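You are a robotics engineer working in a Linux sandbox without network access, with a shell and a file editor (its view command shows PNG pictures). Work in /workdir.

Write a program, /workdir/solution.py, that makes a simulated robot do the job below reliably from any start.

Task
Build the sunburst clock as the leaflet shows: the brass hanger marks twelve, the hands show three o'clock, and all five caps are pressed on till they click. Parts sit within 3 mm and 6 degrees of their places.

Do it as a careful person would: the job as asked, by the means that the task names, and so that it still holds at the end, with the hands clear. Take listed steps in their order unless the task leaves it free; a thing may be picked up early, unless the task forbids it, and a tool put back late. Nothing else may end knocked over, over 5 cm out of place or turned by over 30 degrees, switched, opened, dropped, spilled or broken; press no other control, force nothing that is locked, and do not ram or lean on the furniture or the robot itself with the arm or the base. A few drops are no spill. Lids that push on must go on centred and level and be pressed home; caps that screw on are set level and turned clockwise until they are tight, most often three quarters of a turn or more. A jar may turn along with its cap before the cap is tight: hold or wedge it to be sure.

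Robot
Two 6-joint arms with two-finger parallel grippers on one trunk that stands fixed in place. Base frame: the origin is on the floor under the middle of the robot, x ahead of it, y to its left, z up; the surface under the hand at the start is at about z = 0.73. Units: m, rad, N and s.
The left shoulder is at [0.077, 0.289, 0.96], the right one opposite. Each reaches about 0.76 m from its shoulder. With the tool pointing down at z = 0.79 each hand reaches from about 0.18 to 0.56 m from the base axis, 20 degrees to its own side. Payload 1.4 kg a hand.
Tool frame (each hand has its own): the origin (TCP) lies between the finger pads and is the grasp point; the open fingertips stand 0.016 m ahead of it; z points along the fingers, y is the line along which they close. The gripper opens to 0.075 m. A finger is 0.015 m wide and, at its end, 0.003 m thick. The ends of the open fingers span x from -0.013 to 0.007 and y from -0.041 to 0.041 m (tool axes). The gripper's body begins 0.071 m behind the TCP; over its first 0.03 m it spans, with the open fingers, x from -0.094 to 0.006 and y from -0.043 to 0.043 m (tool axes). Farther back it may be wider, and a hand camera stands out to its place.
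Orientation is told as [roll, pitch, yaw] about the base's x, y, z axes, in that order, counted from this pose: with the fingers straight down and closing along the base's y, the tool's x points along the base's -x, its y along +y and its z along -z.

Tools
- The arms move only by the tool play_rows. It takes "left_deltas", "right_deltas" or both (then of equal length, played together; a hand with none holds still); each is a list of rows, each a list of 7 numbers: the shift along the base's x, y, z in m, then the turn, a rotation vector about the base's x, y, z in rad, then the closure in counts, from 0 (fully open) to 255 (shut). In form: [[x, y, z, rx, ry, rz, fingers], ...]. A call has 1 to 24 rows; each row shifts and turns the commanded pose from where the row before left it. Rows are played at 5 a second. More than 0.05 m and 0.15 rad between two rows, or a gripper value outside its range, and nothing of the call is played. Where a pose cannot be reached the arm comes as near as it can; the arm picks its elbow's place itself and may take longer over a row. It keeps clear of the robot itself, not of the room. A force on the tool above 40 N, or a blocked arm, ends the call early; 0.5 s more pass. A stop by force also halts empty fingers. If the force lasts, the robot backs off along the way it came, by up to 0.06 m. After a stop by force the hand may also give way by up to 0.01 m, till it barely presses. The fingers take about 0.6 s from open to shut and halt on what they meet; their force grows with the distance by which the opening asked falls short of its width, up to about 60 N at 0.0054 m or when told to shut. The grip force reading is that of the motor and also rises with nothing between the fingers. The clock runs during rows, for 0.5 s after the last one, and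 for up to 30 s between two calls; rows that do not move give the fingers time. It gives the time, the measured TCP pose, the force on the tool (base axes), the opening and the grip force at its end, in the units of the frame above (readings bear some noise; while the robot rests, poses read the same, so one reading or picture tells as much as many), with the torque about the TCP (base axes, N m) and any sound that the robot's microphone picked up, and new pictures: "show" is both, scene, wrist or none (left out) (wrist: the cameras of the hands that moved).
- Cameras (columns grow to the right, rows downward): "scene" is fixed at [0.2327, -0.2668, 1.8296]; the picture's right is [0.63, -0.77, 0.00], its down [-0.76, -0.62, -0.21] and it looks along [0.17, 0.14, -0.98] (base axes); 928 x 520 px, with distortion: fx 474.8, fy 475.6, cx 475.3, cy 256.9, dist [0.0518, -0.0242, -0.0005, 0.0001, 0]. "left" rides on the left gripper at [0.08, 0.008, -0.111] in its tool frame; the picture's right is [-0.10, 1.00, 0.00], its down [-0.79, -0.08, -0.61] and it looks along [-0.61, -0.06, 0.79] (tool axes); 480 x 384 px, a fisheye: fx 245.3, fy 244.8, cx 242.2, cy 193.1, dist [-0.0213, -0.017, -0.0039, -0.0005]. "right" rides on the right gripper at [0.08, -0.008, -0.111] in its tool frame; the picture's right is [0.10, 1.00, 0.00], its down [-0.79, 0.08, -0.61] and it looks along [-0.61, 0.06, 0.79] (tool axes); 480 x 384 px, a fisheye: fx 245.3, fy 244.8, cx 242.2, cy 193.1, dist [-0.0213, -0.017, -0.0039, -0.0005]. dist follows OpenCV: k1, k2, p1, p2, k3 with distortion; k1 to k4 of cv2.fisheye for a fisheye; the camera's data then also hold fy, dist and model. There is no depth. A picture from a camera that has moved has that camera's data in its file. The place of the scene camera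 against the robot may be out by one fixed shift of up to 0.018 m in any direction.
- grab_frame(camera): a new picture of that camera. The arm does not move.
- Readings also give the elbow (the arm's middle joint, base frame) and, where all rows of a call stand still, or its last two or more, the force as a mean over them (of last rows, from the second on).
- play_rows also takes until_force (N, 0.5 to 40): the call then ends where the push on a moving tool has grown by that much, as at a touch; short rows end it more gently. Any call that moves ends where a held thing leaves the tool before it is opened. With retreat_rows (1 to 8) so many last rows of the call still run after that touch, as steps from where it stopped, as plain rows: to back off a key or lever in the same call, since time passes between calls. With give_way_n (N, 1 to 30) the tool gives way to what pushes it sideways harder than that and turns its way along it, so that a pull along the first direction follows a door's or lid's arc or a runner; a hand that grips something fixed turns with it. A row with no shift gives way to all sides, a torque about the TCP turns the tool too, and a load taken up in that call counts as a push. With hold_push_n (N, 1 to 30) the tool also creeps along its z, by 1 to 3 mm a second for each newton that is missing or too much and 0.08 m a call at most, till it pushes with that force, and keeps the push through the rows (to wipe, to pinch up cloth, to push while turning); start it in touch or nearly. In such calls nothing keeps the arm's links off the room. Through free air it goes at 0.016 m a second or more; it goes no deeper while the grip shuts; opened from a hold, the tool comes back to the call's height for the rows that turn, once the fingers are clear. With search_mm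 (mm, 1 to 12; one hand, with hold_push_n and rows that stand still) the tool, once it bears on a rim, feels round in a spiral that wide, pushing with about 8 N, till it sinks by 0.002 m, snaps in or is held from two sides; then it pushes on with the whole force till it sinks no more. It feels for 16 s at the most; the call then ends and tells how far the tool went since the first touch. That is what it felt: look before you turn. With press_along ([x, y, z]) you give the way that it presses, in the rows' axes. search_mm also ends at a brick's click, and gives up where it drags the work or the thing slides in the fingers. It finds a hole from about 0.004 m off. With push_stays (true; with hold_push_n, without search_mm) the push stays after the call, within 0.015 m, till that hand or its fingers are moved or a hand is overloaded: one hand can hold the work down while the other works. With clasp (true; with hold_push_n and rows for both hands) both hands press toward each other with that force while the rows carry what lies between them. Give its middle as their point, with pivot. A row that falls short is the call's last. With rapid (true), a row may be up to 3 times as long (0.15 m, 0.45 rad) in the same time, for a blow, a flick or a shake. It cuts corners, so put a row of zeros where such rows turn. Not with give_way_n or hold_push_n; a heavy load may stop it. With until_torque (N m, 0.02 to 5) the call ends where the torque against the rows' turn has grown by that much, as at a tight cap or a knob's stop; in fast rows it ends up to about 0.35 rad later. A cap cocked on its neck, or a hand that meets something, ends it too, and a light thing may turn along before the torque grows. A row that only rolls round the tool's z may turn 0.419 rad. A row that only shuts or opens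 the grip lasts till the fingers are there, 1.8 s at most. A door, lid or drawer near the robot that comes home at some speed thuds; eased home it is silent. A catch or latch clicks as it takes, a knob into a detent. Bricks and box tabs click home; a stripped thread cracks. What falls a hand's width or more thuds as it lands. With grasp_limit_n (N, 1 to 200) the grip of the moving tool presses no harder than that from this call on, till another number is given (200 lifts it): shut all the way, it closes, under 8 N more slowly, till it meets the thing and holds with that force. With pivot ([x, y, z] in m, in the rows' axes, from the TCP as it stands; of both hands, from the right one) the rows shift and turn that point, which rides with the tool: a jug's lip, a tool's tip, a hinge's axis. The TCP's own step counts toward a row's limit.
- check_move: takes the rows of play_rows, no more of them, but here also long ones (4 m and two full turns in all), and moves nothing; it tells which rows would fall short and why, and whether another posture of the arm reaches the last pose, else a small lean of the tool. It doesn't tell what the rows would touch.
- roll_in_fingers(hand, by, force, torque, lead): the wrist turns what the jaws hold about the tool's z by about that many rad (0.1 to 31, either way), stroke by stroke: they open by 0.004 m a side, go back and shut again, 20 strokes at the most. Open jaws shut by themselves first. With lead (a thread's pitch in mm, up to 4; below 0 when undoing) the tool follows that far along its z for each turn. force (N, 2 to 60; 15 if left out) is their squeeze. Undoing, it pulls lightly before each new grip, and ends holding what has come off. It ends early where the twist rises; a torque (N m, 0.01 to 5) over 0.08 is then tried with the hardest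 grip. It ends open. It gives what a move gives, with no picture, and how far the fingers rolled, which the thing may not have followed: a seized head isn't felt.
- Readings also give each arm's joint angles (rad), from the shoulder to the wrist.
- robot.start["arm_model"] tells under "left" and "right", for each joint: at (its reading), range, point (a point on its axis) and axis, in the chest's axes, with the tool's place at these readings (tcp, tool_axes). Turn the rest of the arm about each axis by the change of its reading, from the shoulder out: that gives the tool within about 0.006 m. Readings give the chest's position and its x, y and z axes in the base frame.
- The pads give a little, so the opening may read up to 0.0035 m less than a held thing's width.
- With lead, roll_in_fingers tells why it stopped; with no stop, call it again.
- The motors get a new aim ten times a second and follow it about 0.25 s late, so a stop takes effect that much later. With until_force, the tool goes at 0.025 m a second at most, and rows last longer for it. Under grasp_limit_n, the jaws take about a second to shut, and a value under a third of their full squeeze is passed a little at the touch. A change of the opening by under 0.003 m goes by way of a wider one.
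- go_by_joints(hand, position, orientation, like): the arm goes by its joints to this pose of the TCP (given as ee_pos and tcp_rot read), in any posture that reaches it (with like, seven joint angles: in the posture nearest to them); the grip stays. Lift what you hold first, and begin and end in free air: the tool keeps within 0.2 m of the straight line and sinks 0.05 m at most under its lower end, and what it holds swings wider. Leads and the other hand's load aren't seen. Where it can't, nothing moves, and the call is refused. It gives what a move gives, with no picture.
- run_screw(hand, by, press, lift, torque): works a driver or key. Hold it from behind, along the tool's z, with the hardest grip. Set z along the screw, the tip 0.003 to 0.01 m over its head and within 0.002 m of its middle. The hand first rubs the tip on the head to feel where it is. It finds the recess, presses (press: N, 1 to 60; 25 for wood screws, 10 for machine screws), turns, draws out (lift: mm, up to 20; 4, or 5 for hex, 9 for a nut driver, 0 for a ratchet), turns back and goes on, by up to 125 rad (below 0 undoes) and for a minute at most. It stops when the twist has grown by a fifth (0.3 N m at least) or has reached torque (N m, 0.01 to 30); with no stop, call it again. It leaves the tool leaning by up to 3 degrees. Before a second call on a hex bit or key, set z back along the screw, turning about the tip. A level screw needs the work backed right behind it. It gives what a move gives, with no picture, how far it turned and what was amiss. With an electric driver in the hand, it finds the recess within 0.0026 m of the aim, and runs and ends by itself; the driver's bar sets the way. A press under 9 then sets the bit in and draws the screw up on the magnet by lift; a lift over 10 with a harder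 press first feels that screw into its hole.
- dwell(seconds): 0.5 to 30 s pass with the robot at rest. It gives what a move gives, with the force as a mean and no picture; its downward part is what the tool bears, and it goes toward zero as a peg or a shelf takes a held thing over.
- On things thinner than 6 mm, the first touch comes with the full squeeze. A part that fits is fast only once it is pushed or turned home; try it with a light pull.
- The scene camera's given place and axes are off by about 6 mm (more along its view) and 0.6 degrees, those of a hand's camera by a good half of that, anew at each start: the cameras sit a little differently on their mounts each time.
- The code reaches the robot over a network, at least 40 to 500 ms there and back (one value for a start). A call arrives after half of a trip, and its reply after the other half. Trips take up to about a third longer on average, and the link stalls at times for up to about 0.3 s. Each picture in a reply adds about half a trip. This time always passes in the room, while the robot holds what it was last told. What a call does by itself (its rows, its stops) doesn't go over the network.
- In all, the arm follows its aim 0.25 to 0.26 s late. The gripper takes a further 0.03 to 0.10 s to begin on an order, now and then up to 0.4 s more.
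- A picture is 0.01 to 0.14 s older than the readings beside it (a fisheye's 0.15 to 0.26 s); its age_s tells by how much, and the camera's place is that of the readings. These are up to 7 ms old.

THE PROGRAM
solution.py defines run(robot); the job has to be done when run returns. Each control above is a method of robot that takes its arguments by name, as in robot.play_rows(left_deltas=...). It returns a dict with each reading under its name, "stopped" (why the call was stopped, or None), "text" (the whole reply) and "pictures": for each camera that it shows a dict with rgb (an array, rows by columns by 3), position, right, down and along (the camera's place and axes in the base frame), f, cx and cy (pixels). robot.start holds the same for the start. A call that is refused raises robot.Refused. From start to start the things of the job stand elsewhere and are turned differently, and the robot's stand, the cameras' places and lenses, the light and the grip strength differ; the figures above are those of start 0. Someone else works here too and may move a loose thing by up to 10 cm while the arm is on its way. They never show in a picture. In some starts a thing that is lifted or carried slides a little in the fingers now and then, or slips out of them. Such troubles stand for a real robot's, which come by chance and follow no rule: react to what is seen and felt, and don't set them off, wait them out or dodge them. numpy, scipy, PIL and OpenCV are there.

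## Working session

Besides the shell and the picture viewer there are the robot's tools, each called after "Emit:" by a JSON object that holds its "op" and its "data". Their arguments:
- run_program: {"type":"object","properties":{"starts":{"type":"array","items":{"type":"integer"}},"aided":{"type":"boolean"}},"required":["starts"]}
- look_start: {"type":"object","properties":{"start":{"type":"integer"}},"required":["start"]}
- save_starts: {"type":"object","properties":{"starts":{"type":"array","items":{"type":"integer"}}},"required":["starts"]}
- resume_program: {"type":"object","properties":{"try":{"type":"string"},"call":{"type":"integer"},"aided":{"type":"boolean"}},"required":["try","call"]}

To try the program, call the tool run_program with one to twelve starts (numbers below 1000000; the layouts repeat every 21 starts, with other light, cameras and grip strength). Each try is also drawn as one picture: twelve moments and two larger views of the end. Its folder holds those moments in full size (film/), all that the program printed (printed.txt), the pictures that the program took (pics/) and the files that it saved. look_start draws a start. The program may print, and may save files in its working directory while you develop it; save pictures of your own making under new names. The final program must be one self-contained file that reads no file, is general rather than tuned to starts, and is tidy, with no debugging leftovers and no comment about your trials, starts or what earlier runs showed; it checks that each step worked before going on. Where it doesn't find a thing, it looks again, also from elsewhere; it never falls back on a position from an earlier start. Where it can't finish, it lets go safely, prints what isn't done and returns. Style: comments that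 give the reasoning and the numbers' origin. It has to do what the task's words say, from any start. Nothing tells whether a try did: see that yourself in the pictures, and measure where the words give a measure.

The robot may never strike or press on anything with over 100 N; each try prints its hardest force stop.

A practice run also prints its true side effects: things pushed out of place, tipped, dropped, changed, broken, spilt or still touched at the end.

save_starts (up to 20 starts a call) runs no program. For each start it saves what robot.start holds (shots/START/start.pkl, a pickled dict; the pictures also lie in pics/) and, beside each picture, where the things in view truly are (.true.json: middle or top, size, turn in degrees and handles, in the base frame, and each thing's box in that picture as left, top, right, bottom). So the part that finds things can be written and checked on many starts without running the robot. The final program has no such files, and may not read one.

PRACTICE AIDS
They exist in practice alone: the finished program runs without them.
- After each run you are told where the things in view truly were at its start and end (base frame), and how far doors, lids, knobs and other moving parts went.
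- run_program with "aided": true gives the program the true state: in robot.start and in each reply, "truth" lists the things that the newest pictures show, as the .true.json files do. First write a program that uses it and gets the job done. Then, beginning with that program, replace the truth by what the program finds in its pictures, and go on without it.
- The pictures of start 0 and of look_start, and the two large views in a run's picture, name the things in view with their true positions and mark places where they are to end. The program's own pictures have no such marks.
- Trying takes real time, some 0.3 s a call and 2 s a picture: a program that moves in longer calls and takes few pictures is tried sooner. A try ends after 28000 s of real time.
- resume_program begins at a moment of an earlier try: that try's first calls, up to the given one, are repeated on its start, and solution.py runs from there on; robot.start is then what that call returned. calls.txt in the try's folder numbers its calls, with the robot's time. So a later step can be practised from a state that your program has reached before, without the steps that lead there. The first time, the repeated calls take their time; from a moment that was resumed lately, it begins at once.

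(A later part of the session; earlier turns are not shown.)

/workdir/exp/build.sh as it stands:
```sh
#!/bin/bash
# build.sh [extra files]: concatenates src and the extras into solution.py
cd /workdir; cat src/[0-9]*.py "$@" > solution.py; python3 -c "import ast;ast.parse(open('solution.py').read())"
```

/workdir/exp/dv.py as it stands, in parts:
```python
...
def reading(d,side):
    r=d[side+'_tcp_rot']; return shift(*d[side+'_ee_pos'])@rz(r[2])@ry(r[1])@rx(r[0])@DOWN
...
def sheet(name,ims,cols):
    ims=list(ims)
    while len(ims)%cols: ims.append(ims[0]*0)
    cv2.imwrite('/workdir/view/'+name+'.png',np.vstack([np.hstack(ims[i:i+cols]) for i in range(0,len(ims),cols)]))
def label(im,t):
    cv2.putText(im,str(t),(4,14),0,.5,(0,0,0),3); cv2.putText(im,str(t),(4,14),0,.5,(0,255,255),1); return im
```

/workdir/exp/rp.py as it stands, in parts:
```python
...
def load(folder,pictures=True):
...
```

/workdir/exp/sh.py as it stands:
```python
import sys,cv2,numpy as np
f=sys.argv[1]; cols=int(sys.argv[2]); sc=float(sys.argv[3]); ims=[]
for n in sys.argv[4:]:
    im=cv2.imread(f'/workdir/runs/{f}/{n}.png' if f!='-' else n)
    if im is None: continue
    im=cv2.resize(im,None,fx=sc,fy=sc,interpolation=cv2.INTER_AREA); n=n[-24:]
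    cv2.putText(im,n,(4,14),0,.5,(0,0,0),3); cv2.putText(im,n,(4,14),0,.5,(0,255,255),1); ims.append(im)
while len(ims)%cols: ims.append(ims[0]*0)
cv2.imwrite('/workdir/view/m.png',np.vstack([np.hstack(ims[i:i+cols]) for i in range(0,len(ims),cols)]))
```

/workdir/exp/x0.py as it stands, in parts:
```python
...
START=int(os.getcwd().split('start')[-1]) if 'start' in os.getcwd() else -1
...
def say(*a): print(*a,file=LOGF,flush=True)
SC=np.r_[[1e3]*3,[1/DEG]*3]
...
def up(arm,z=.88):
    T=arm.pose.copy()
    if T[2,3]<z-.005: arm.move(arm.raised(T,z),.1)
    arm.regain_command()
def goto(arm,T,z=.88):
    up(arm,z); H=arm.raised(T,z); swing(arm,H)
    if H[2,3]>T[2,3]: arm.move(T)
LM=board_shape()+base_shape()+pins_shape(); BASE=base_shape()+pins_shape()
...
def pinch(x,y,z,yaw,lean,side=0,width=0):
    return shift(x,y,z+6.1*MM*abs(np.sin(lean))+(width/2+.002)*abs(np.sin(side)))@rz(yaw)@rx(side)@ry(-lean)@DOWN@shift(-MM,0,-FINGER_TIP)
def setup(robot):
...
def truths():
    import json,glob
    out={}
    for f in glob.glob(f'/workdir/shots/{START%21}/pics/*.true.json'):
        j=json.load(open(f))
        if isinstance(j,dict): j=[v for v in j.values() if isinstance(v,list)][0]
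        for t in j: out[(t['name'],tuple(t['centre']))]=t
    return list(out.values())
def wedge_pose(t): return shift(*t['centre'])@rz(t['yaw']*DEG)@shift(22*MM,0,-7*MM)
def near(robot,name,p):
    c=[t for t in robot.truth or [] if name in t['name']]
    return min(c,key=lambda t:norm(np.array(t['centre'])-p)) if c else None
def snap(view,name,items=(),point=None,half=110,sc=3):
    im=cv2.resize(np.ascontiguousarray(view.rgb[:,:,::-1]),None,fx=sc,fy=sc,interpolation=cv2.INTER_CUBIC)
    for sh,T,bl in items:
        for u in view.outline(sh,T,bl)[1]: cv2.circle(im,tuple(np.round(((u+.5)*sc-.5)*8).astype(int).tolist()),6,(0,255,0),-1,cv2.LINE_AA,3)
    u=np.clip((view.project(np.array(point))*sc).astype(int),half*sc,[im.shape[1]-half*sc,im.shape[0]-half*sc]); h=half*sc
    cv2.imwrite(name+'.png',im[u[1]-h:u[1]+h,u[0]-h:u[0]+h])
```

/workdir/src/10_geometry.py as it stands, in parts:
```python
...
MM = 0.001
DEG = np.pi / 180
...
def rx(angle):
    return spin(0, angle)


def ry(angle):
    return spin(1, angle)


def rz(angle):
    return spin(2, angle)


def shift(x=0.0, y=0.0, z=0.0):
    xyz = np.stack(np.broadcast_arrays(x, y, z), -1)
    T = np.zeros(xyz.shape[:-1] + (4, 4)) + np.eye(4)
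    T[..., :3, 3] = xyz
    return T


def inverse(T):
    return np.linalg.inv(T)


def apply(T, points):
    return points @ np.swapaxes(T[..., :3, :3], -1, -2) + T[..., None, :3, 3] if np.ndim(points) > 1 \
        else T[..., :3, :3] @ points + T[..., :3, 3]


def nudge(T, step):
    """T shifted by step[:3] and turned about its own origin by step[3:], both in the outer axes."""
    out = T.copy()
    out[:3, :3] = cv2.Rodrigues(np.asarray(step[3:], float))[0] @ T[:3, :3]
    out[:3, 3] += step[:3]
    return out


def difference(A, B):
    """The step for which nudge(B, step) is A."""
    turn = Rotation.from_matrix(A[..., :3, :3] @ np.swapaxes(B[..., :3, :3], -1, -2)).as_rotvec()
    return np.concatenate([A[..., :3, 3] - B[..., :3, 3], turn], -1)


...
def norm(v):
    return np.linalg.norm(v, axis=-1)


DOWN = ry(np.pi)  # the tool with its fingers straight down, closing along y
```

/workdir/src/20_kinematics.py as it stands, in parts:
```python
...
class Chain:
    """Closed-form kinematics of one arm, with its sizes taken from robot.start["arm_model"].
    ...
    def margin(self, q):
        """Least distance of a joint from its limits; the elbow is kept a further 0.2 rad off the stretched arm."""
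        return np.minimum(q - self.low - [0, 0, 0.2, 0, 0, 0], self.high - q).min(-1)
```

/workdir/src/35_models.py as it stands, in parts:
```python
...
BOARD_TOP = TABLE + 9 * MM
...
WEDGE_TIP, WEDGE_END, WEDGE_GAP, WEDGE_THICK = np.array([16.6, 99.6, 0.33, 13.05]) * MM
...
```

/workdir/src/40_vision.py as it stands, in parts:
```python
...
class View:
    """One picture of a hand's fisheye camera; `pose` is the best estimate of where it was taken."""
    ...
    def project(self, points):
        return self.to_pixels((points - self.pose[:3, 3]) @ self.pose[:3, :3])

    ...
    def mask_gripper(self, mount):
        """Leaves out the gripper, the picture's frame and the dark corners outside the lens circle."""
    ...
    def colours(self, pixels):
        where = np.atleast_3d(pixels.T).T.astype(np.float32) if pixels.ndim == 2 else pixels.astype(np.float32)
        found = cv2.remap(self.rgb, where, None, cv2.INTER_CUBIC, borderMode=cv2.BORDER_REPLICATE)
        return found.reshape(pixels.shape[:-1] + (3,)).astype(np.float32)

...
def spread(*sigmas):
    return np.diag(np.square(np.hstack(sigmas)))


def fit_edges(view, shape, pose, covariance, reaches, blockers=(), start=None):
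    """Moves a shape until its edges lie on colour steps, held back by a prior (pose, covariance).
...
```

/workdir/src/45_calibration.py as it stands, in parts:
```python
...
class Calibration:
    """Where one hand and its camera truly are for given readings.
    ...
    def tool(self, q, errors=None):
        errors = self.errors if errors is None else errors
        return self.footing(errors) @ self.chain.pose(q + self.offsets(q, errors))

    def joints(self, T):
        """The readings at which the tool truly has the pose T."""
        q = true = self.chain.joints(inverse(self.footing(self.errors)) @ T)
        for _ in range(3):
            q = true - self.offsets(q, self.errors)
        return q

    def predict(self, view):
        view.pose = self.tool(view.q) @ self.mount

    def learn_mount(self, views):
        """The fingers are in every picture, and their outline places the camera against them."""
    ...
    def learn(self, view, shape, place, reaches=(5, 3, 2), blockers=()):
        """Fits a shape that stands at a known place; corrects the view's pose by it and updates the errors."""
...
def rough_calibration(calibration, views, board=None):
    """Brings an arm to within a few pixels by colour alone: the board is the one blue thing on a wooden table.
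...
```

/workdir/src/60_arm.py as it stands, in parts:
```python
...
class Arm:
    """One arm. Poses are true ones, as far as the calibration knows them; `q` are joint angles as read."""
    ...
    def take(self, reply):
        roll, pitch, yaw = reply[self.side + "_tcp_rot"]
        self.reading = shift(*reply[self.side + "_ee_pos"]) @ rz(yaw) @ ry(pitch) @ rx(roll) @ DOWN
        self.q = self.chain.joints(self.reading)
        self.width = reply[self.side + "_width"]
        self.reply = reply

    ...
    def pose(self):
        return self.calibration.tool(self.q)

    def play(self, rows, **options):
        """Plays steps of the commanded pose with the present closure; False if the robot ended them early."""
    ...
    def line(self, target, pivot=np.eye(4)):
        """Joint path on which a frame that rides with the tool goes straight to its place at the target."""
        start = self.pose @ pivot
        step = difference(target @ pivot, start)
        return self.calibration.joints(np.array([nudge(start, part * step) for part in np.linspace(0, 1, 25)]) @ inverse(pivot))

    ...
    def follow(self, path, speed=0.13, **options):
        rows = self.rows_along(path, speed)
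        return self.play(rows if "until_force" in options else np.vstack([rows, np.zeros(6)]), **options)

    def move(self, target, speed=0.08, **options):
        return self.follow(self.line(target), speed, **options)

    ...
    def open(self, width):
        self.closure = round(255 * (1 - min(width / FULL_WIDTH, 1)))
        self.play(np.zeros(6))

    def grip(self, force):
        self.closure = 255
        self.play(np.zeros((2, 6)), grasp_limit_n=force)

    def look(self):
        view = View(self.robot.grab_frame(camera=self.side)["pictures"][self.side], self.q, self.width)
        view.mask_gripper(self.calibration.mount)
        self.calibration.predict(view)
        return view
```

```bash
cd /workdir/exp && cat > a2.py <<'E'
from dv import *
def jac(ch,q): return difference(ch.pose(q+1e-6*np.eye(6)),ch.pose(q)).T*1e6
for f in sys.argv[1:]:
    L=rp.load('/workdir/runs/'+f,False); st=L[0][2]; ch=Chain(st,'right'); cmd=None; D=[];Tq=[]
    for n,k,r in L[1:]:
        if n=='go_by_joints' and k['hand']=='right':
            o=k['orientation']; cmd=shift(*k['position'])@rz(o[2])@ry(o[1])@rx(o[0])@DOWN
        elif n=='play_rows' and 'right_deltas' in k:
            if r['stopped'] or 'hold_push_n' in k: cmd=None
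            if cmd is None: continue
            for row in k['right_deltas']: cmd=nudge(cmd,np.array(row[:6]))
            if np.any(k['right_deltas'][-1][:6]): continue
            q=ch.joints(reading(r,'right')); D.append(ch.joints(cmd)-q); Tq.append(-jac(ch,q).T@np.r_[r.get('right_mean force',r['right_ft_force']),r['right_torque']])
    D=np.array(D);Tq=np.array(Tq)
    for j in range(6):
        A=np.c_[D[:,j],np.ones(len(D))]; x=np.linalg.lstsq(A,Tq[:,j],rcond=None)[0]
        print(f,j,len(D),'K %.1f off %.2f res %.2f'%(x[0],x[1],(Tq[:,j]-A@x).std()),'d pct',np.percentile(D[:,j]/DEG,[2,15,30,50,70,85,98]))
E
OMP_NUM_THREADS=1 python3 a2.py 010_start5; sed -n 49,200p ../runs/010_start5/log.txt | grep -v '^None\|^stopped' | grep 'land\|width\|---' | cut -c1-100
```

```text
010_start5 0 102 K 51.9 off -0.03 res 0.24 d pct [-0.41 -0.26 -0.21 -0.04  0.14  0.23  0.48]
010_start5 1 102 K 33.5 off 0.26 res 0.94 d pct [-1.35 -1.03 -0.68  0.37  0.74  0.91  2.7 ]
010_start5 2 102 K 69.1 off 0.01 res 0.87 d pct [-0.99 -0.56 -0.29  0.19  0.67  0.85  1.88]
010_start5 3 102 K 4.3 off 0.07 res 0.95 d pct [-2.61 -1.04 -0.6  -0.23  0.04  0.26  0.65]
010_start5 4 102 K 3.7 off 0.00 res 0.11 d pct [-0.94 -0.44 -0.28 -0.03  0.26  0.44  0.56]
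010_start5 5 102 K 6.8 off 0.00 res 0.14 d pct [-0.8  -0.5  -0.34 -0.01  0.25  0.45  0.75]
--- 5 padauk clock wedge -> 3 yaw 0 lean 8 force 15
land [-1.4 -0.4 -0.  -0.2  0.1 -0.2]
width 41.0 moved [-0.3 -0.8 -3.  -0.2  0.   0.3]
--- 6 maple clock wedge -> 4 yaw 180 lean 0 force 15
land [ 0.2  2.4 -0.6  0.3 -0.2  0.1]
width 41.4 moved [-2.5 -2.8  1.9 -0.6  0.4  0. ]
--- 7 walnut clock wedge -> 5 yaw 180 lean 0 force 15
land [-2.1  0.2 -0.7  0.3  0.2  0. ]
width 43.3 moved [ 0.4 -0.9  0.1 -0.2  0.1 -0.5]
```

```bash
cd /workdir/exp && cat >> a2.py <<'E'
    big=(abs(D)/DEG>[.6,1.4,1.,1.2,1,1]).any(1)
    for j in range(6):
        A=np.c_[D[~big,j],np.ones((~big).sum())]; x=np.linalg.lstsq(A,Tq[~big,j],rcond=None)[0]
        print('free',j,'K %.1f off %.2f res %.2f'%(x[0],x[1],(Tq[~big,j]-A@x).std()))
    for d,t in zip(D[big],Tq[big]): print(d/DEG,t,t/d)
E
OMP_NUM_THREADS=1 python3 a2.py 010_start5 | tail -n +7; python3 -c "
import rp
L=rp.load('/workdir/runs/010_start5',False); print([r['text'] for n,k,r in L if n=='play_rows' and 'grasp_limit_n' in k][0])"
```

```text
free 0 K 47.0 off -0.05 res 0.24
free 1 K 8.6 off 0.01 res 0.71
free 2 K 84.1 off 0.06 res 0.89
free 3 K 2.7 off 0.07 res 0.97
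free 4 K -0.9 off 0.02 res 0.11
free 5 K 4.3 off 0.02 res 0.14
[ 0.23  0.58  1.07 -1.05  0.51  0.45] [ 0.53  1.03  0.35 -0.25 -0.1   0.05] [130.7  101.31  18.79  13.61 -10.66   6.06]
[ 0.2  -0.95  1.   -0.78  0.24 -0.06] [ 0.15  0.49  1.42  1.38 -0.05 -0.1 ] [  45.15  -29.58   81.12 -100.57  -13.34   94.48]
[-0.07 -1.01  1.11 -0.86  0.11 -0.19] [-0.14 -0.12  0.53  0.69  0.07 -0.18] [120.99   6.68  27.22 -46.08  35.18  53.34]
[ 0.48  0.92  1.9  -2.46 -0.44  0.07] [ 0.65  2.48  2.14  0.41 -0.22 -0.03] [ 77.27 154.1   64.62  -9.63  28.16 -23.68]
[ 0.49  0.92  1.87 -2.43 -0.44  0.77] [ 0.41  3.    2.97  0.88 -0.06 -0.03] [ 47.4  186.52  90.93 -20.65   8.34  -1.99]
[ 0.48  0.92  1.88 -2.43 -0.43  0.75] [ 0.29  2.96  2.47  0.41  0.02 -0.02] [ 34.24 185.04  75.3   -9.68  -2.4   -1.74]
[ 0.48  0.92  1.88 -2.43 -0.43  0.75] [ 0.69  3.21  2.76  0.54 -0.11 -0.03] [ 82.55 200.83  83.94 -12.77  14.91  -2.  ]
[ 0.48  0.92  1.88 -2.43 -0.43  0.75] [ 0.64  2.98  2.92  0.81 -0.14 -0.02] [ 77.06 186.73  88.83 -19.16  18.12  -1.79]
[-0.41  2.76  0.71 -2.49 -0.92 -1.02] [-0.34  2.88  0.49 -1.03 -0.2  -0.23] [48.02 59.96 39.61 23.7  12.49 12.98]
[-0.42  2.78  0.64 -2.45 -0.93 -0.91] [-0.3   2.84  0.43 -1.05 -0.27 -0.23] [40.54 58.61 38.32 24.47 16.51 14.57]
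[-0.43  2.7   0.77 -2.62 -0.94 -0.8 ] [-0.21  3.    0.78 -0.81 -0.24 -0.21] [28.31 63.7  57.97 17.73 14.6  15.19]
[-0.41  2.7   0.77 -2.62 -0.95 -0.73] [-0.38  2.97  0.65 -0.92 -0.17 -0.23] [53.67 62.99 48.4  20.05 10.39 18.23]
[-0.4   2.67  0.79 -2.61 -0.95 -0.72] [-0.58  2.79  0.3  -1.13 -0.09 -0.22] [82.77 59.95 21.53 24.79  5.46 17.87]
[ 0.2   1.12 -1.3   0.4  -0.47 -0.73] [ 0.63 -0.89 -1.6  -1.55 -0.07 -0.33] [ 184.09  -45.36   70.47 -221.22    8.89   25.45]
[-0.09 -0.49 -1.8   1.03  0.03 -0.15] [ 0.16 -0.98 -0.55 -0.1   0.03 -0.03] [-101.58  113.82   17.63   -5.45   61.24   10.35]
[ 0.18 -1.76  1.37 -0.39 -0.06  0.19] [-0.4   0.14  1.08  1.41  0.05  0.31] [-126.49   -4.63   45.04 -208.71  -47.05   96.03]
[-0.26  0.77  0.91 -1.37  0.36 -0.32] [-0.09  0.62 -1.05 -1.35  0.06 -0.24] [ 20.1   45.77 -66.63  56.49   9.98  43.55]
[-0.14 -0.51  0.86 -1.32  0.31  0.26] [-0.29  0.87  1.28  0.63  0.11  0.11] [114.69 -96.59  85.32 -27.29  19.43  25.61]
[-0.3   0.83  0.83 -1.26  0.08 -0.53] [-0.29  1.11  0.48 -0.21  0.03 -0.02] [54.95 76.44 33.27  9.56 21.55  1.82]
[-0.29  0.67  0.83 -1.26  0.07 -0.52] [-0.24  1.43  0.98  0.06 -0.02 -0.  ] [ 48.11 122.97  67.94  -2.94 -12.13   0.51]
[-0.26  0.75  0.82 -1.26  0.06 -0.5 ] [-0.32  0.86  0.5  -0.03  0.1  -0.06] [70.89 66.01 35.27  1.51 90.66  7.31]
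clock: 55.1
left_ee_pos: [0.2856, 0.4625, 0.9484]
left_tcp_rot: [0.012, 0.018, 0.613]
left_ft_force: [0.4, -0.6, 0.1]
left_mean force: [-0.25, -0.49, 0.9]
left_torque: [-0.01, 0.03, 0.03]
left_width: 0.0749
left_grasp_force: 0.0
left_joint angles: [-0.616, 0.211, 0.0, 1.721, 1.227, 1.583, -0.003]
left_elbow: [0.1219, 0.344, 1.2178]
right_ee_pos: [0.443, -0.0083, 0.7595]
right_tcp_rot: [-0.03, -0.093, 0.023]
right_ft_force: [6.0, 3.9, -0.2]
right_mean force: [3.67, 2.23, -0.61]
right_torque: [-0.04, 0.07, 0.02]
right_width: 0.0441
right_grasp_force: 11.3
right_joint angles: [0.627, 1.141, 0.0, 0.939, 1.002, 1.648, 0.602]
right_elbow: [0.271, -0.148, 1.07]
right joints allow a turn about the tool's z of: [1.396, -2.793]
chest position: [-0.0, 0.0, 0.9601]
chest axes: [[1.0, 0.0, 0.0], [0.0, 1.0, 0.0], [0.0, 0.0, 1.0]]
```

```bash
cd /workdir/exp && cat > k6.py <<'E'
from dv import *
VS,P,TR,CAL=pickle.load(open('ba.pkl','rb'))
G={}
for v in VS: G.setdefault((v.s,v.side),[]).append(v)
for (s,side),V in G.items():
    L=rp.load(f'/workdir/runs/007_start{s}',False); ch=CAL[s,side].chain; prev=ch.joints(reading(L[0][2],side)); way=np.zeros(6); rec=[]
    for n,k,r in L[1:]:
        if side+'_deltas' in k:
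            q=ch.joints(reading(r,side)); way=np.clip(way+(q-prev)/(.3*DEG),-1,1); prev=q; rec.append((q,way))
    for v in V: v.way=min(rec,key=lambda a:norm(a[0]-v.q))[1]
    CAL[s,side]=Calibration(ch,CAL[s,side].mount)
for name,sg in (('none',0),('backlash',.3*DEG)):
    R=[];X=[]
    for key,V in G.items():
        cal=CAL[key]; q=np.array([v.q for v in V]); P=np.array([v.pose for v in V]); W=np.array([v.way for v in V])
        Wt=np.array([np.linalg.inv(np.linalg.cholesky(v.cov+spread([.3*MM]*3,[.06*DEG]*3))) for v in V])
        m=lambda x:cal.tool(q-W*x[15:]*sg,cal.usual+cal.basis@x[:15])@cal.mount
        r=least_squares(lambda x:np.r_[np.einsum('nij,nj->ni',Wt,difference(m(x),P)).ravel(),x],np.zeros(21),loss='soft_l1',f_scale=2); X.append(r.x[15:]*sg/DEG); R.append(difference(m(r.x)@inverse(cal.mount),P@inverse(cal.mount)))
    R=np.vstack(R); print(name,R.std(0)*SC); np.set_printoptions(precision=2); print(np.mean(X,0),np.std(X,0))
print(np.array(X)[:6])
E
OMP_NUM_THREADS=1 python3 k6.py
```

```text
none [0.82 0.91 0.81 0.23 0.23 0.18]
[0. 0. 0. 0. 0. 0.] [0. 0. 0. 0. 0. 0.]
backlash [0.67 0.76 0.82 0.19 0.2  0.12]
[0.12 0.1  0.05 0.07 0.17 0.05] [0.04 0.06 0.06 0.05 0.05 0.05]
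[[ 0.19  0.12  0.06  0.15  0.12  0.01]
 [ 0.08 -0.01 -0.   -0.01  0.22  0.13]
 [ 0.1   0.06  0.03  0.08  0.19  0.02]
 [ 0.07  0.23  0.17  0.02  0.18  0.05]
 [ 0.15  0.13  0.05  0.09  0.12  0.04]
 [ 0.09  0.03 -0.1   0.18  0.14  0.13]]
```

```bash
cd /workdir && cat > exp/x2.py <<'E'

def run(robot):
    R,L,board=setup(robot); cal=R.calibration; ok=lambda T:R.chain.margin(cal.joints(shift(z=np.array([0,.04]))@T)).min()>.04
    rng=np.random.default_rng(START); TR=truths()
    goto(R,shift(.43,-.19,.84)@rz(.3)@ry(-.1)@DOWN); q0=R.q
    for i in range(16):
        d=rng.choice([-1,1],6)*rng.uniform(.4,.8,6)*DEG; R.follow(np.linspace(R.q,R.q+d,5),.03); R.look()
    # close-ups
    for t in TR:
        if 'wedge' in t['name']: continue
        c=t['centre']; az=np.arctan2(c[1]+.3,c[0]-.06); k=0
        for yaw,z in ((0,.03),(1.2,.03),(-1.2,.02)):
            for lean in (0,10,20,30,40):
                T=shift(c[0],c[1],c[2]+z+.016)@rz(az)@ry(-lean*DEG)@rz(yaw)@DOWN@shift(-.015)
                if ok(T) and (lean<=20 or yaw==0): goto(R,T,.85); v=R.look(); snap(v,t['name'].split()[-1]+t['name'][0]+str(k),[],c,60,5); k+=1; break
    # stiffness
    up(R); R.grip(20); spots=[(x,y) for x in (.37,.42,.47) for y in (-.02,.02,-.36,-.42,-.48)]
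    x,y=max(spots,key=lambda s:min(norm(np.array(t['centre'][:2])-s) for t in TR)); az=np.arctan2(y+.3,x-.06)
    T=pinch(x,y,BOARD_TOP,az,5*DEG); goto(R,shift(z=.015)@T); R.move(T,.03)
    for d in [(0,0,-10),(0,0,-10),(0,0,-15),(15,0,0),(-30,0,0),(15,15,0),(0,-30,0),(0,15,0)]:
        d=np.array(d)*MM; R.play(np.vstack([np.tile(np.r_[d/4,0,0,0],(4,1)),np.zeros((5,6))]))
        D=R.chain.joints(R.command)-R.q; say('stiff',d*1e3,'D',(D/DEG).round(2).tolist(),'F',R.reply['right_mean force'],R.reply['right_torque'],'pose',difference(R.pose,T)*SC)
    R.move(shift(z=.03)@T,.05)
    # top drag
    W=[t for t in TR if 'wedge' in t['name'] and t['tilt']==0]
    for lean,push in ((5,10),(40,10),(40,25)):
        def spot(t):
            c=t['centre']; az=np.arctan2(c[1]+.3,c[0]-.06); return shift(0,0,0)@pinch(*apply(wedge_pose(t),np.array([-.014,0,WEDGE_THICK])),az,lean*DEG),az
        C=[t for t in W if ok(spot(t)[0]) and norm(np.array(t['centre'][:2])-(.06,-.3))>.33+lean*.003 and t['centre'][1]<-.33]
        if not C: continue
        t=C[0]; W.remove(t); T,az=spot(t); goto(R,shift(z=.015)@T); R.move(T,.03); R.play([[0,0,-push*MM/2,0,0,0]]*2+[[0]*6]*3); R.look(); p0=R.pose
        a=near(robot,t['name'],np.array(t['centre'])); say('drag lean',lean,push,t['centre'],t['yaw'],'pressed',a['centre'],a['yaw'],'F',R.reply['right_mean force'],difference(R.pose,T)*SC)
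        for i in range(2):
            R.play([[-.005*np.cos(az),-.005*np.sin(az),0,0,0,0]]*5+[[0]*6]*3); R.look(); a=near(robot,t['name'],np.array(a['centre']))
            say('   moved',(np.array(a['centre'])-t['centre'])*1e3,a['yaw'],'tool',difference(R.pose,p0)*SC,'F',R.reply['right_mean force'])
        R.move(shift(z=.03)@R.pose,.05)
    up(R,.9)
E
exp/build.sh exp/x0.py exp/x2.py exp/rec.py
```

```text
(no output)
```

Emit:
{"op": "run_program", "data": {"starts": [5,9], "aided": true}}

```text
start 5: the program crashed; ended at 207 s after 100 calls; force stops 0; side effects: clock board is still touched; picture: runs/011_start5/film.png
truly, at the start (base frame, m): padauk clock wedge middle [0.277, 0.124, 0.737], turned 61.0 degrees; maple clock wedge middle [0.354, -0.522, 0.746], turned 53.0 degrees; walnut clock wedge middle [0.368, 0.304, 0.737], turned -124.0 degrees; padauk clock wedge middle [0.49, -0.623, 0.742], turned 87.0 degrees; maple clock wedge middle [0.687, 0.113, 0.737], turned -177.0 degrees; walnut clock wedge middle [0.335, -0.407, 0.746], turned -10.0 degrees; padauk clock wedge middle [0.465, -0.004, 0.746], turned 180.0 degrees; maple clock wedge middle [0.683, -0.564, 0.737], turned 83.0 degrees; walnut clock wedge middle [0.51, 0.219, 0.745], turned 102.0 degrees; padauk clock wedge middle [0.381, -0.629, 0.737], turned 7.0 degrees; maple clock wedge middle [0.414, 0.089, 0.746], turned -24.0 degrees; walnut clock wedge middle [0.475, -0.409, 0.746], turned 98.0 degrees; clock rosette middle [0.297, -0.274, 0.735], turned 7.0 degrees; short hour hand middle [0.565, -0.418, 0.75], turned -90.0 degrees; long minute hand middle [0.597, -0.518, 0.75], turned -90.0 degrees; brass clock cap middle [0.543, 0.054, 0.745], turned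 -31.0 degrees
truly, at the end (base frame, m): padauk clock wedge middle [0.277, 0.124, 0.737], turned 61.0 degrees; maple clock wedge middle [0.354, -0.522, 0.746], turned 53.0 degrees; walnut clock wedge middle [0.368, 0.304, 0.737], turned -124.0 degrees; padauk clock wedge middle [0.49, -0.623, 0.742], turned 87.0 degrees; maple clock wedge middle [0.687, 0.113, 0.737], turned -177.0 degrees; walnut clock wedge middle [0.335, -0.407, 0.746], turned -10.0 degrees; padauk clock wedge middle [0.465, -0.004, 0.746], turned 180.0 degrees; maple clock wedge middle [0.683, -0.564, 0.737], turned 83.0 degrees; walnut clock wedge middle [0.51, 0.219, 0.745], turned 102.0 degrees; padauk clock wedge middle [0.381, -0.629, 0.737], turned 7.0 degrees; maple clock wedge middle [0.414, 0.089, 0.746], turned -24.0 degrees; walnut clock wedge middle [0.475, -0.409, 0.746], turned 98.0 degrees; clock rosette middle [0.297, -0.274, 0.735], turned 7.0 degrees; short hour hand middle [0.565, -0.418, 0.75], turned -90.0 degrees; long minute hand middle [0.597, -0.517, 0.75], turned -90.0 degrees; brass clock cap middle [0.543, 0.054, 0.745], turned -31.0 degrees
cpu 2
Traceback (most recent call last):
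  File "solution.py", line 803, in run
    _run(Recorder(robot))
    ~~~~^^^^^^^^^^^^^^^^^
  File "solution.py", line 751, in run
    R.move(shift(z=.03)@T,.05)
    ~~~~~~^^^^^^^^^^^^^^^^^^^^
  File "solution.py", line 650, in move
    return self.follow(self.line(target), speed, **options)
           ~~~~~~~~~~~^^^^^^^^^^^^^^^^^^^^^^^^^^^^^^^^^^^^^
  File "solution.py", line 647, in follow
    return self.play(rows if "until_force" in options else np.vstack([rows, np.zeros(6)]), **options)
           ~~~~~~~~~^^^^^^^^^^^^^^^^^^^^^^^^^^^^^^^^^^^^^^^^^^^^^^^^^^^^^^^^^^^^^^^^^^^^^^^^^^^^^^^^^
  File "solution.py", line 602, in play
    self.take(self.robot.play_rows(**{self.side + "_deltas": rows[first:first + 24].tolist()}, **options))
              ~~~~~~~~~~~~~~~~~~~~^^^^^^^^^^^^^^^^^^^^^^^^^^^^^^^^^^^^^^^^^^^^^^^^^^^^^^^^^^^^^^^^^^^^^^^
  File "solution.py", line 787, in call
    reply = getattr(self._robot, name)(**kw)
Refused: row 1 steps farther than a row can; nothing moved

start 9: the program crashed; ended at 156 s after 97 calls; force stops 0; side effects: clock maple is still touched; picture: runs/011_start9/film.png
truly, at the start (base frame, m): padauk clock wedge middle [0.483, -0.012, 0.746], turned 180.0 degrees; maple clock wedge middle [0.35, -0.521, 0.746], turned 126.0 degrees; walnut clock wedge middle [0.377, -0.012, 0.746], turned 0.0 degrees; padauk clock wedge middle [0.333, -0.4, 0.746], turned 46.0 degrees; maple clock wedge middle [0.517, 0.15, 0.746], turned 38.0 degrees; walnut clock wedge middle [0.322, -0.645, 0.737], turned 80.0 degrees; padauk clock wedge middle [0.377, 0.072, 0.746], turned 180.0 degrees; maple clock wedge middle [0.468, -0.479, 0.746], turned 177.0 degrees; walnut clock wedge middle [0.337, 0.159, 0.746], turned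 -113.0 degrees; padauk clock wedge middle [0.498, -0.609, 0.741], turned 172.0 degrees; maple clock wedge middle [0.272, -0.133, 0.737], turned 64.0 degrees; walnut clock wedge middle [0.483, -0.368, 0.746], turned 180.0 degrees; clock rosette middle [0.659, -0.193, 0.735], turned 143.0 degrees; short hour hand middle [0.565, -0.418, 0.75], turned -90.0 degrees; long minute hand middle [0.597, -0.518, 0.75], turned -90.0 degrees; brass clock cap middle [0.664, -0.078, 0.736], turned -76.0 degrees
truly, at the end (base frame, m): padauk clock wedge middle [0.483, -0.012, 0.746], turned 180.0 degrees; maple clock wedge middle [0.349, -0.52, 0.746], turned 126.0 degrees; walnut clock wedge middle [0.377, -0.012, 0.746], turned 0.0 degrees; padauk clock wedge middle [0.333, -0.4, 0.746], turned 46.0 degrees; maple clock wedge middle [0.517, 0.15, 0.746], turned 38.0 degrees; walnut clock wedge middle [0.322, -0.645, 0.737], turned 80.0 degrees; padauk clock wedge middle [0.377, 0.072, 0.746], turned 180.0 degrees; maple clock wedge middle [0.468, -0.479, 0.746], turned 177.0 degrees; walnut clock wedge middle [0.337, 0.159, 0.746], turned -113.0 degrees; padauk clock wedge middle [0.498, -0.609, 0.741], turned 172.0 degrees; maple clock wedge middle [0.272, -0.133, 0.737], turned 64.0 degrees; walnut clock wedge middle [0.483, -0.368, 0.746], turned 180.0 degrees; clock rosette middle [0.659, -0.193, 0.735], turned 143.0 degrees; short hour hand middle [0.565, -0.418, 0.75], turned -90.0 degrees; long minute hand middle [0.597, -0.518, 0.75], turned -90.0 degrees; brass clock cap middle [0.664, -0.078, 0.736], turned -76.0 degrees
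cpu 2
Traceback (most recent call last):
  File "solution.py", line 803, in run
    _run(Recorder(robot))
    ~~~~^^^^^^^^^^^^^^^^^
  File "solution.py", line 764, in run
    R.move(shift(z=.03)@R.pose,.05)
    ~~~~~~^^^^^^^^^^^^^^^^^^^^^^^^^
  File "solution.py", line 650, in move
    return self.follow(self.line(target), speed, **options)
           ~~~~~~~~~~~^^^^^^^^^^^^^^^^^^^^^^^^^^^^^^^^^^^^^
  File "solution.py", line 647, in follow
    return self.play(rows if "until_force" in options else np.vstack([rows, np.zeros(6)]), **options)
           ~~~~~~~~~^^^^^^^^^^^^^^^^^^^^^^^^^^^^^^^^^^^^^^^^^^^^^^^^^^^^^^^^^^^^^^^^^^^^^^^^^^^^^^^^^
  File "solution.py", line 602, in play
    self.take(self.robot.play_rows(**{self.side + "_deltas": rows[first:first + 24].tolist()}, **options))
              ~~~~~~~~~~~~~~~~~~~~^^^^^^^^^^^^^^^^^^^^^^^^^^^^^^^^^^^^^^^^^^^^^^^^^^^^^^^^^^^^^^^^^^^^^^^
  File "solution.py", line 787, in call
    reply = getattr(self._robot, name)(**kw)
Refused: row 1 steps farther than a row can; nothing moved
```

```bash
cd /workdir && cut -c1-220 runs/011_start5/log.txt runs/011_start9/log.txt; ls runs/011_start*/*.png | xargs -n1 basename | tr '\n' ' '; python3 exp/sh.py 011_start5 4 .7 rosettec0 rosettec1 hands0 hands1 handl0 handl1 capb0 capb1
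```

```text
cal [ 0.1  1.   0.6 -3.9  0.   1.2] [np.float64(0.7), np.float64(0.65), np.float64(0.68), np.float64(0.72), np.float64(0.69), np.float64(0.65)]
stiff [  0.   0. -10.] D [-0.09, 2.26, 1.11, -2.88, -0.38, 0.54] F [-2.76, -2.69, 8.8] [0.08, -0.05, 0.03] pose [-0.8 -0.7  3.4 -0.4  0.3  0.2]
stiff [  0.   0. -10.] D [-0.1, 3.58, 1.09, -4.18, -0.38, 0.52] F [-4.34, -4.04, 12.62] [0.03, -0.07, 0.02] pose [-1.1 -0.8  3.2 -0.4  0.3  0.2]
stiff [  0.   0. -15.] D [0.03, 5.37, 1.36, -6.41, -0.28, 0.43] F [-5.64, -4.98, 18.81] [0.04, -0.13, 0.11] pose [-0.7 -1.2  2.6 -0.4  0.5 -0. ]
stiff [15.  0.  0.] D [-0.56, 4.84, 1.66, -8.74, 0.69, -0.45] F [-7.04, -3.82, 18.77] [0.0, -0.17, -0.04] pose [ 1.9 -1.8  2.3 -1.3  3.  -0.3]
stiff [-30.   0.   0.] D [0.86, 4.79, 3.09, -6.18, -0.81, 1.14] F [3.2, -0.28, 19.42] [0.0, 0.12, 0.09] pose [-2.9 -0.1  3.2  0.1 -0.9 -0.2]
stiff [15. 15.  0.] D [0.82, 5.01, 1.49, -8.42, -1.12, 1.1] F [-4.12, -7.14, 18.92] [0.1, -0.02, 0.07] pose [-1.6  1.5  2.6 -2.4  1.6 -0.2]
stiff [  0. -30.   0.] D [-0.72, 4.79, 2.95, -6.2, 0.85, -0.61] F [0.36, 3.5, 18.9] [-0.06, 0.04, -0.07] pose [ 0.5 -3.4  3.   1.2  0.3 -0.2]
stiff [ 0. 15.  0.] D [0.35, 5.18, 1.71, -6.74, 0.81, 0.58] F [-4.13, -4.87, 19.16] [0.08, -0.04, 0.06] pose [-0.9 -0.6  2.7  0.3  1.3 -0.1]
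cal [-0.3  0.1  1.1 -1.  -1.5 -0.6] [np.float64(0.63), np.float64(0.61), np.float64(0.63), np.float64(0.68), np.float64(0.68), np.float64(0.66)]
stiff [  0.   0. -10.] D [0.04, 1.94, 1.0, -2.29, -0.12, 0.26] F [-1.54, -0.07, 7.75] [0.1, 0.0, 0.01] pose [ 0.1  1.4 -0.4  0.1  0.3  0.1]
stiff [  0.   0. -10.] D [0.05, 3.14, 1.35, -3.96, -0.12, 0.26] F [-4.54, 1.01, 12.88] [0.11, -0.08, 0.01] pose [ 0.3  1.3 -1.   0.1  0.4  0.1]
stiff [  0.   0. -15.] D [0.05, 5.15, 1.52, -6.26, -0.12, 0.26] F [-6.02, 1.06, 20.07] [0.15, -0.08, -0.02] pose [ 0.3  1.3 -1.8  0.1  0.5  0.1]
stiff [15.  0.  0.] D [0.32, 4.64, 1.51, -8.84, -0.73, 0.53] F [-6.98, 0.58, 19.63] [0.12, -0.09, -0.03] pose [ 1.9  1.6 -2.   0.5  3.7  0.1]
stiff [-30.   0.   0.] D [-0.29, 4.82, 2.93, -5.23, -0.16, -0.24] F [2.09, 0.56, 21.3] [0.11, 0.1, -0.05] pose [-1.3 -0.5 -1.6 -0.5 -1.5 -0.1]
stiff [15. 15.  0.] D [0.94, 4.82, 2.24, -6.17, -2.16, 1.26] F [-6.39, -1.2, 21.3] [0.15, -0.08, -0.01] pose [ 0.8  3.5 -2.  -1.9  0.7  0. ]
stiff [  0. -30.   0.] D [-0.96, 4.97, 1.58, -7.26, 1.04, -0.92] F [-4.7, 4.29, 20.69] [0.01, -0.03, -0.06] pose [-0.3 -2.1 -1.8  1.6  1.1 -0. ]
stiff [ 0. 15.  0.] D [0.19, 4.7, 2.39, -7.24, 0.18, 0.35] F [1.25, -1.38, 20.8] [0.19, 0.07, 0.07] pose [ 0.5  1.1 -1.5  0.6  1.   0. ]
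drag lean 5 10 [0.35, -0.521, 0.746] 126.0 pressed [0.35, -0.521, 0.746] 126.0 F [0.67, -0.18, 8.36] [-0.7  0.4 -0.1  0.2  0.3 -0.3]
   moved [0. 0. 0.] 126.0 tool [-1.7  1.8  0.1 -2.8 -3.7 -0.1] F [4.04, -2.95, 8.42]
   moved [-1.  1.  0.] 126.0 tool [-5.5  4.7 -0.1 -5.2 -7.1 -0.1] F [4.94, -3.36, 7.53]
capb0.png film.png handl0.png hands0.png hands1.png hands2.png rosettec0.png rosettec1.png rosettec2.png film.png handl0.png hands0.png hands1.png hands2.png rosettec0.png [ WARN:0@0.068] global loadsave.cpp:275 findDecoder imread_('/workdir/runs/011_start5/handl1.png'): can't open/read file: check file path/integrity
[ WARN:0@0.078] global loadsave.cpp:275 findDecoder imread_('/workdir/runs/011_start5/capb1.png'): can't open/read file: check file path/integrity
```

View /workdir/view/m.png

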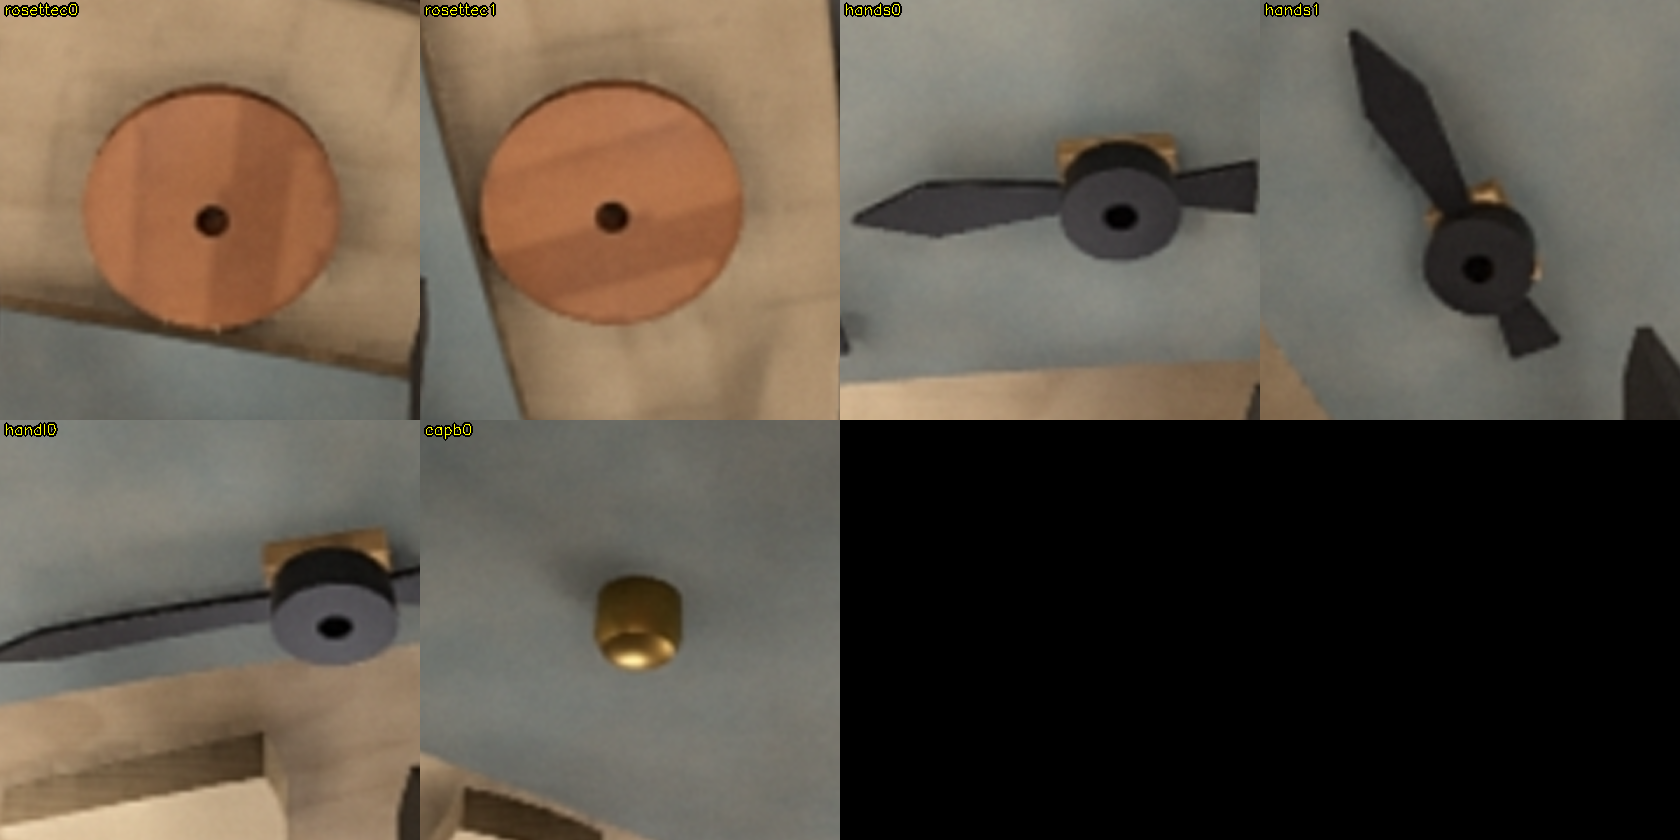

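```bash
cd /workdir/exp && cat >> dv.py <<'E'
exec(open('/workdir/exp/x0.py').read()) if 'setup' not in globals() else None
np.set_printoptions(precision=2,suppress=True,linewidth=190)
def views(folder,side='right',n0=6):
    L=rp.load('/workdir/runs/'+folder); st=L[0][2]
    class Rb: start=st
    R=Arm(Rb,side); cal=R.calibration; V=[]; last=st; way=np.zeros(6); prev=R.q
    for i,(n,k,r) in enumerate(L):
        if isinstance(r,str): continue
        if n=='grab_frame':
            if side not in r['pictures']: continue
            v=View(r['pictures'][side],R.q,R.width); v.i=i; v.way=way; V.append(v); v.truth=r.get('truth')
        elif side+'_ee_pos' in r: R.take(r); way=np.clip(way+(R.q-prev)/(.12*DEG),-1,1); prev=R.q
    cal.learn_mount(V[:n0])
    for v in V: v.mask_gripper(cal.mount)
    s=int(folder.split('start')[-1])%21; d={10:(0,-.1),12:(0,-.05),18:(-.05,-.1)}.get(s,(0,0)); board=shift(.463+d[0],-.19+d[1],BOARD_TOP)
    rough_calibration(cal,V[:n0],board)
    for p in range(2):
        cal.covariance=cal.basis@cal.basis.T; F=[cal.learn(v,LM,board,(9,6,4,2.5) if p==0 else (5,3,2),[(LM,board)]) for v in V[:n0]]
    for v in V[n0:]: cal.predict(v)
    return L,R,V,board
def ortho(v,T,xr,yr,res):
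    x,y=np.meshgrid(np.arange(*xr,res),np.arange(*yr,res)); P=apply(T,np.stack([x,y,0*x],-1).reshape(-1,3)*MM)
    return v.colours(v.project(P).reshape(x.shape+(2,))).clip(0,255).astype(np.uint8)[:,:,::-1].copy()
E
cat > a3.py <<'E'
from dv import *
def jac(ch,q,p): 
    return difference(ch.pose(q+1e-6*np.eye(6))@p,ch.pose(q)@p).T*1e6
ims=[];ST=[]
for f in ('011_start5','011_start9'):
    L,R,V,board=views(f); cal=R.calibration; E=[]
    for v in V[6:22]:
        c=shift(*board[:3,3]); ft=fit_edges(v,LM,board,spread([4*MM]*3,[1*DEG]*3),(10,7,4,2.5,2),[(LM,board)]); P=board@inverse(ft.pose)@v.pose
        E.append(cal.joints(P@inverse(cal.mount))-v.q)
    E=np.array(E)/DEG; W=np.array([v.way for v in V[6:22]])
    print('backlash',np.array([-np.polyfit(W[:,j],E[:,j],1)[0] for j in range(6)]),'std',E.std(0),'res',np.array([(E[:,j]-np.polyval(np.polyfit(W[:,j],E[:,j],1),W[:,j])).std() for j in range(6)]))
    cmd=None; D=[]
    for n,k,r in L[1:]:
        if isinstance(r,str): continue
        if n=='go_by_joints' and k['hand']=='right':
            o=k['orientation']; cmd=shift(*k['position'])@rz(o[2])@ry(o[1])@rx(o[0])@DOWN
        elif n=='play_rows' and 'right_deltas' in k:
            for row in k['right_deltas']: cmd=nudge(cmd,np.array(row[:6]))
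            q=R.chain.joints(reading(r,'right')); d=R.chain.joints(cmd)-q
            if 'right_mean force' in r and r['right_mean force'][2]>7: ST.append((d,jac(R.chain,q,shift(.004,0,.016))[:3],np.array(r['right_mean force'])))
            if V[5].i+3<L.index((n,k,r)) if 0 else False: pass
    for v in V[22:]:
        for t in v.truth:
            if 'hand' in t['name'] and norm(v.project(np.array(t['centre']))-(240,130))<90 and norm(v.pose[:3,3]-t['centre'])<.21:
                T=shift(t['centre'][0],t['centre'][1],.748)@rz(t['yaw']*DEG); im=ortho(v,T,(-60,60),(-20,20),.15); im=(255*(im/255.)**.6).astype(np.uint8)
                for x in range(-60,61,10): cv2.line(im,(int((x+60)/.15),0),(int((x+60)/.15),12),(0,0,255))
                for y in range(-20,21,5): cv2.line(im,(0,int((y+20)/.15)),(12,int((y+20)/.15)),(0,0,255))
                ims.append(label(im,t['name']+str(t['size'])))
def f(x):
    K=np.exp(x[:4])[[0,0,1,2,3,3]]; out=[]
    for d,J,F in ST:
        w=1/np.array([.35,1.1,.7,.08,.08,.08]); A=J.T*w[:,None]; b=K*d*w; Fx=np.linalg.lstsq(A,b,rcond=None)[0]; out+=[*(A@Fx-b),(Fx[2]+F[2])/2]
    return np.array(out)
r=least_squares(f,np.log([80,80,10,10])); print(np.exp(r.x),r.fun.reshape(-1,7).std(0))
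K=np.exp(r.x)[[0,0,1,2,3,3]]
for d,J,F in ST[-12:]: w=1/np.array([.35,1.1,.7,.08,.08,.08]); print(-np.linalg.lstsq(J.T*w[:,None],K*d*w,rcond=None)[0],F)
sheet('m',ims[:8],2)
E
OMP_NUM_THREADS=1 python3 a3.py
```

```text
backlash [ 0.16  0.02 -0.01  0.01  0.06  0.03] std [0.16 0.07 0.15 0.18 0.07 0.07] res [0.02 0.07 0.15 0.18 0.04 0.07]
backlash [0.17 0.03 0.03 0.08 0.06 0.03] std [0.17 0.08 0.13 0.14 0.06 0.05] res [0.03 0.07 0.13 0.12 0.03 0.04]
[70.69 57.25 13.95  7.44] [1.15 0.38 0.45 0.05 0.67 0.53 0.5 ]
[-2.47 -2.29 17.94] [-4.13 -4.87 19.16]
[-1.05  0.43  7.89] [-1.54 -0.07  7.75]
[-1.91  0.83 12.5 ] [-4.54  1.01 12.88]
[-3.1   1.4  18.85] [-6.02  1.06 20.07]
[-4.43  1.43 19.66] [-6.98  0.58 19.63]
[-2.52  1.55 20.76] [ 2.09  0.56 21.3 ]
[-3.47  0.15 19.07] [-6.39 -1.2  21.3 ]
[-3.18  2.64 19.62] [-4.7   4.29 20.69]
[-3.51  1.58 20.6 ] [ 1.25 -1.38 20.8 ]
[-0.88  0.89  8.97] [ 0.67 -0.18  8.36]
[ 1.27 -0.79  7.1 ] [ 4.04 -2.95  8.42]
[ 3.69 -2.77  3.65] [ 4.94 -3.36  7.53]
```

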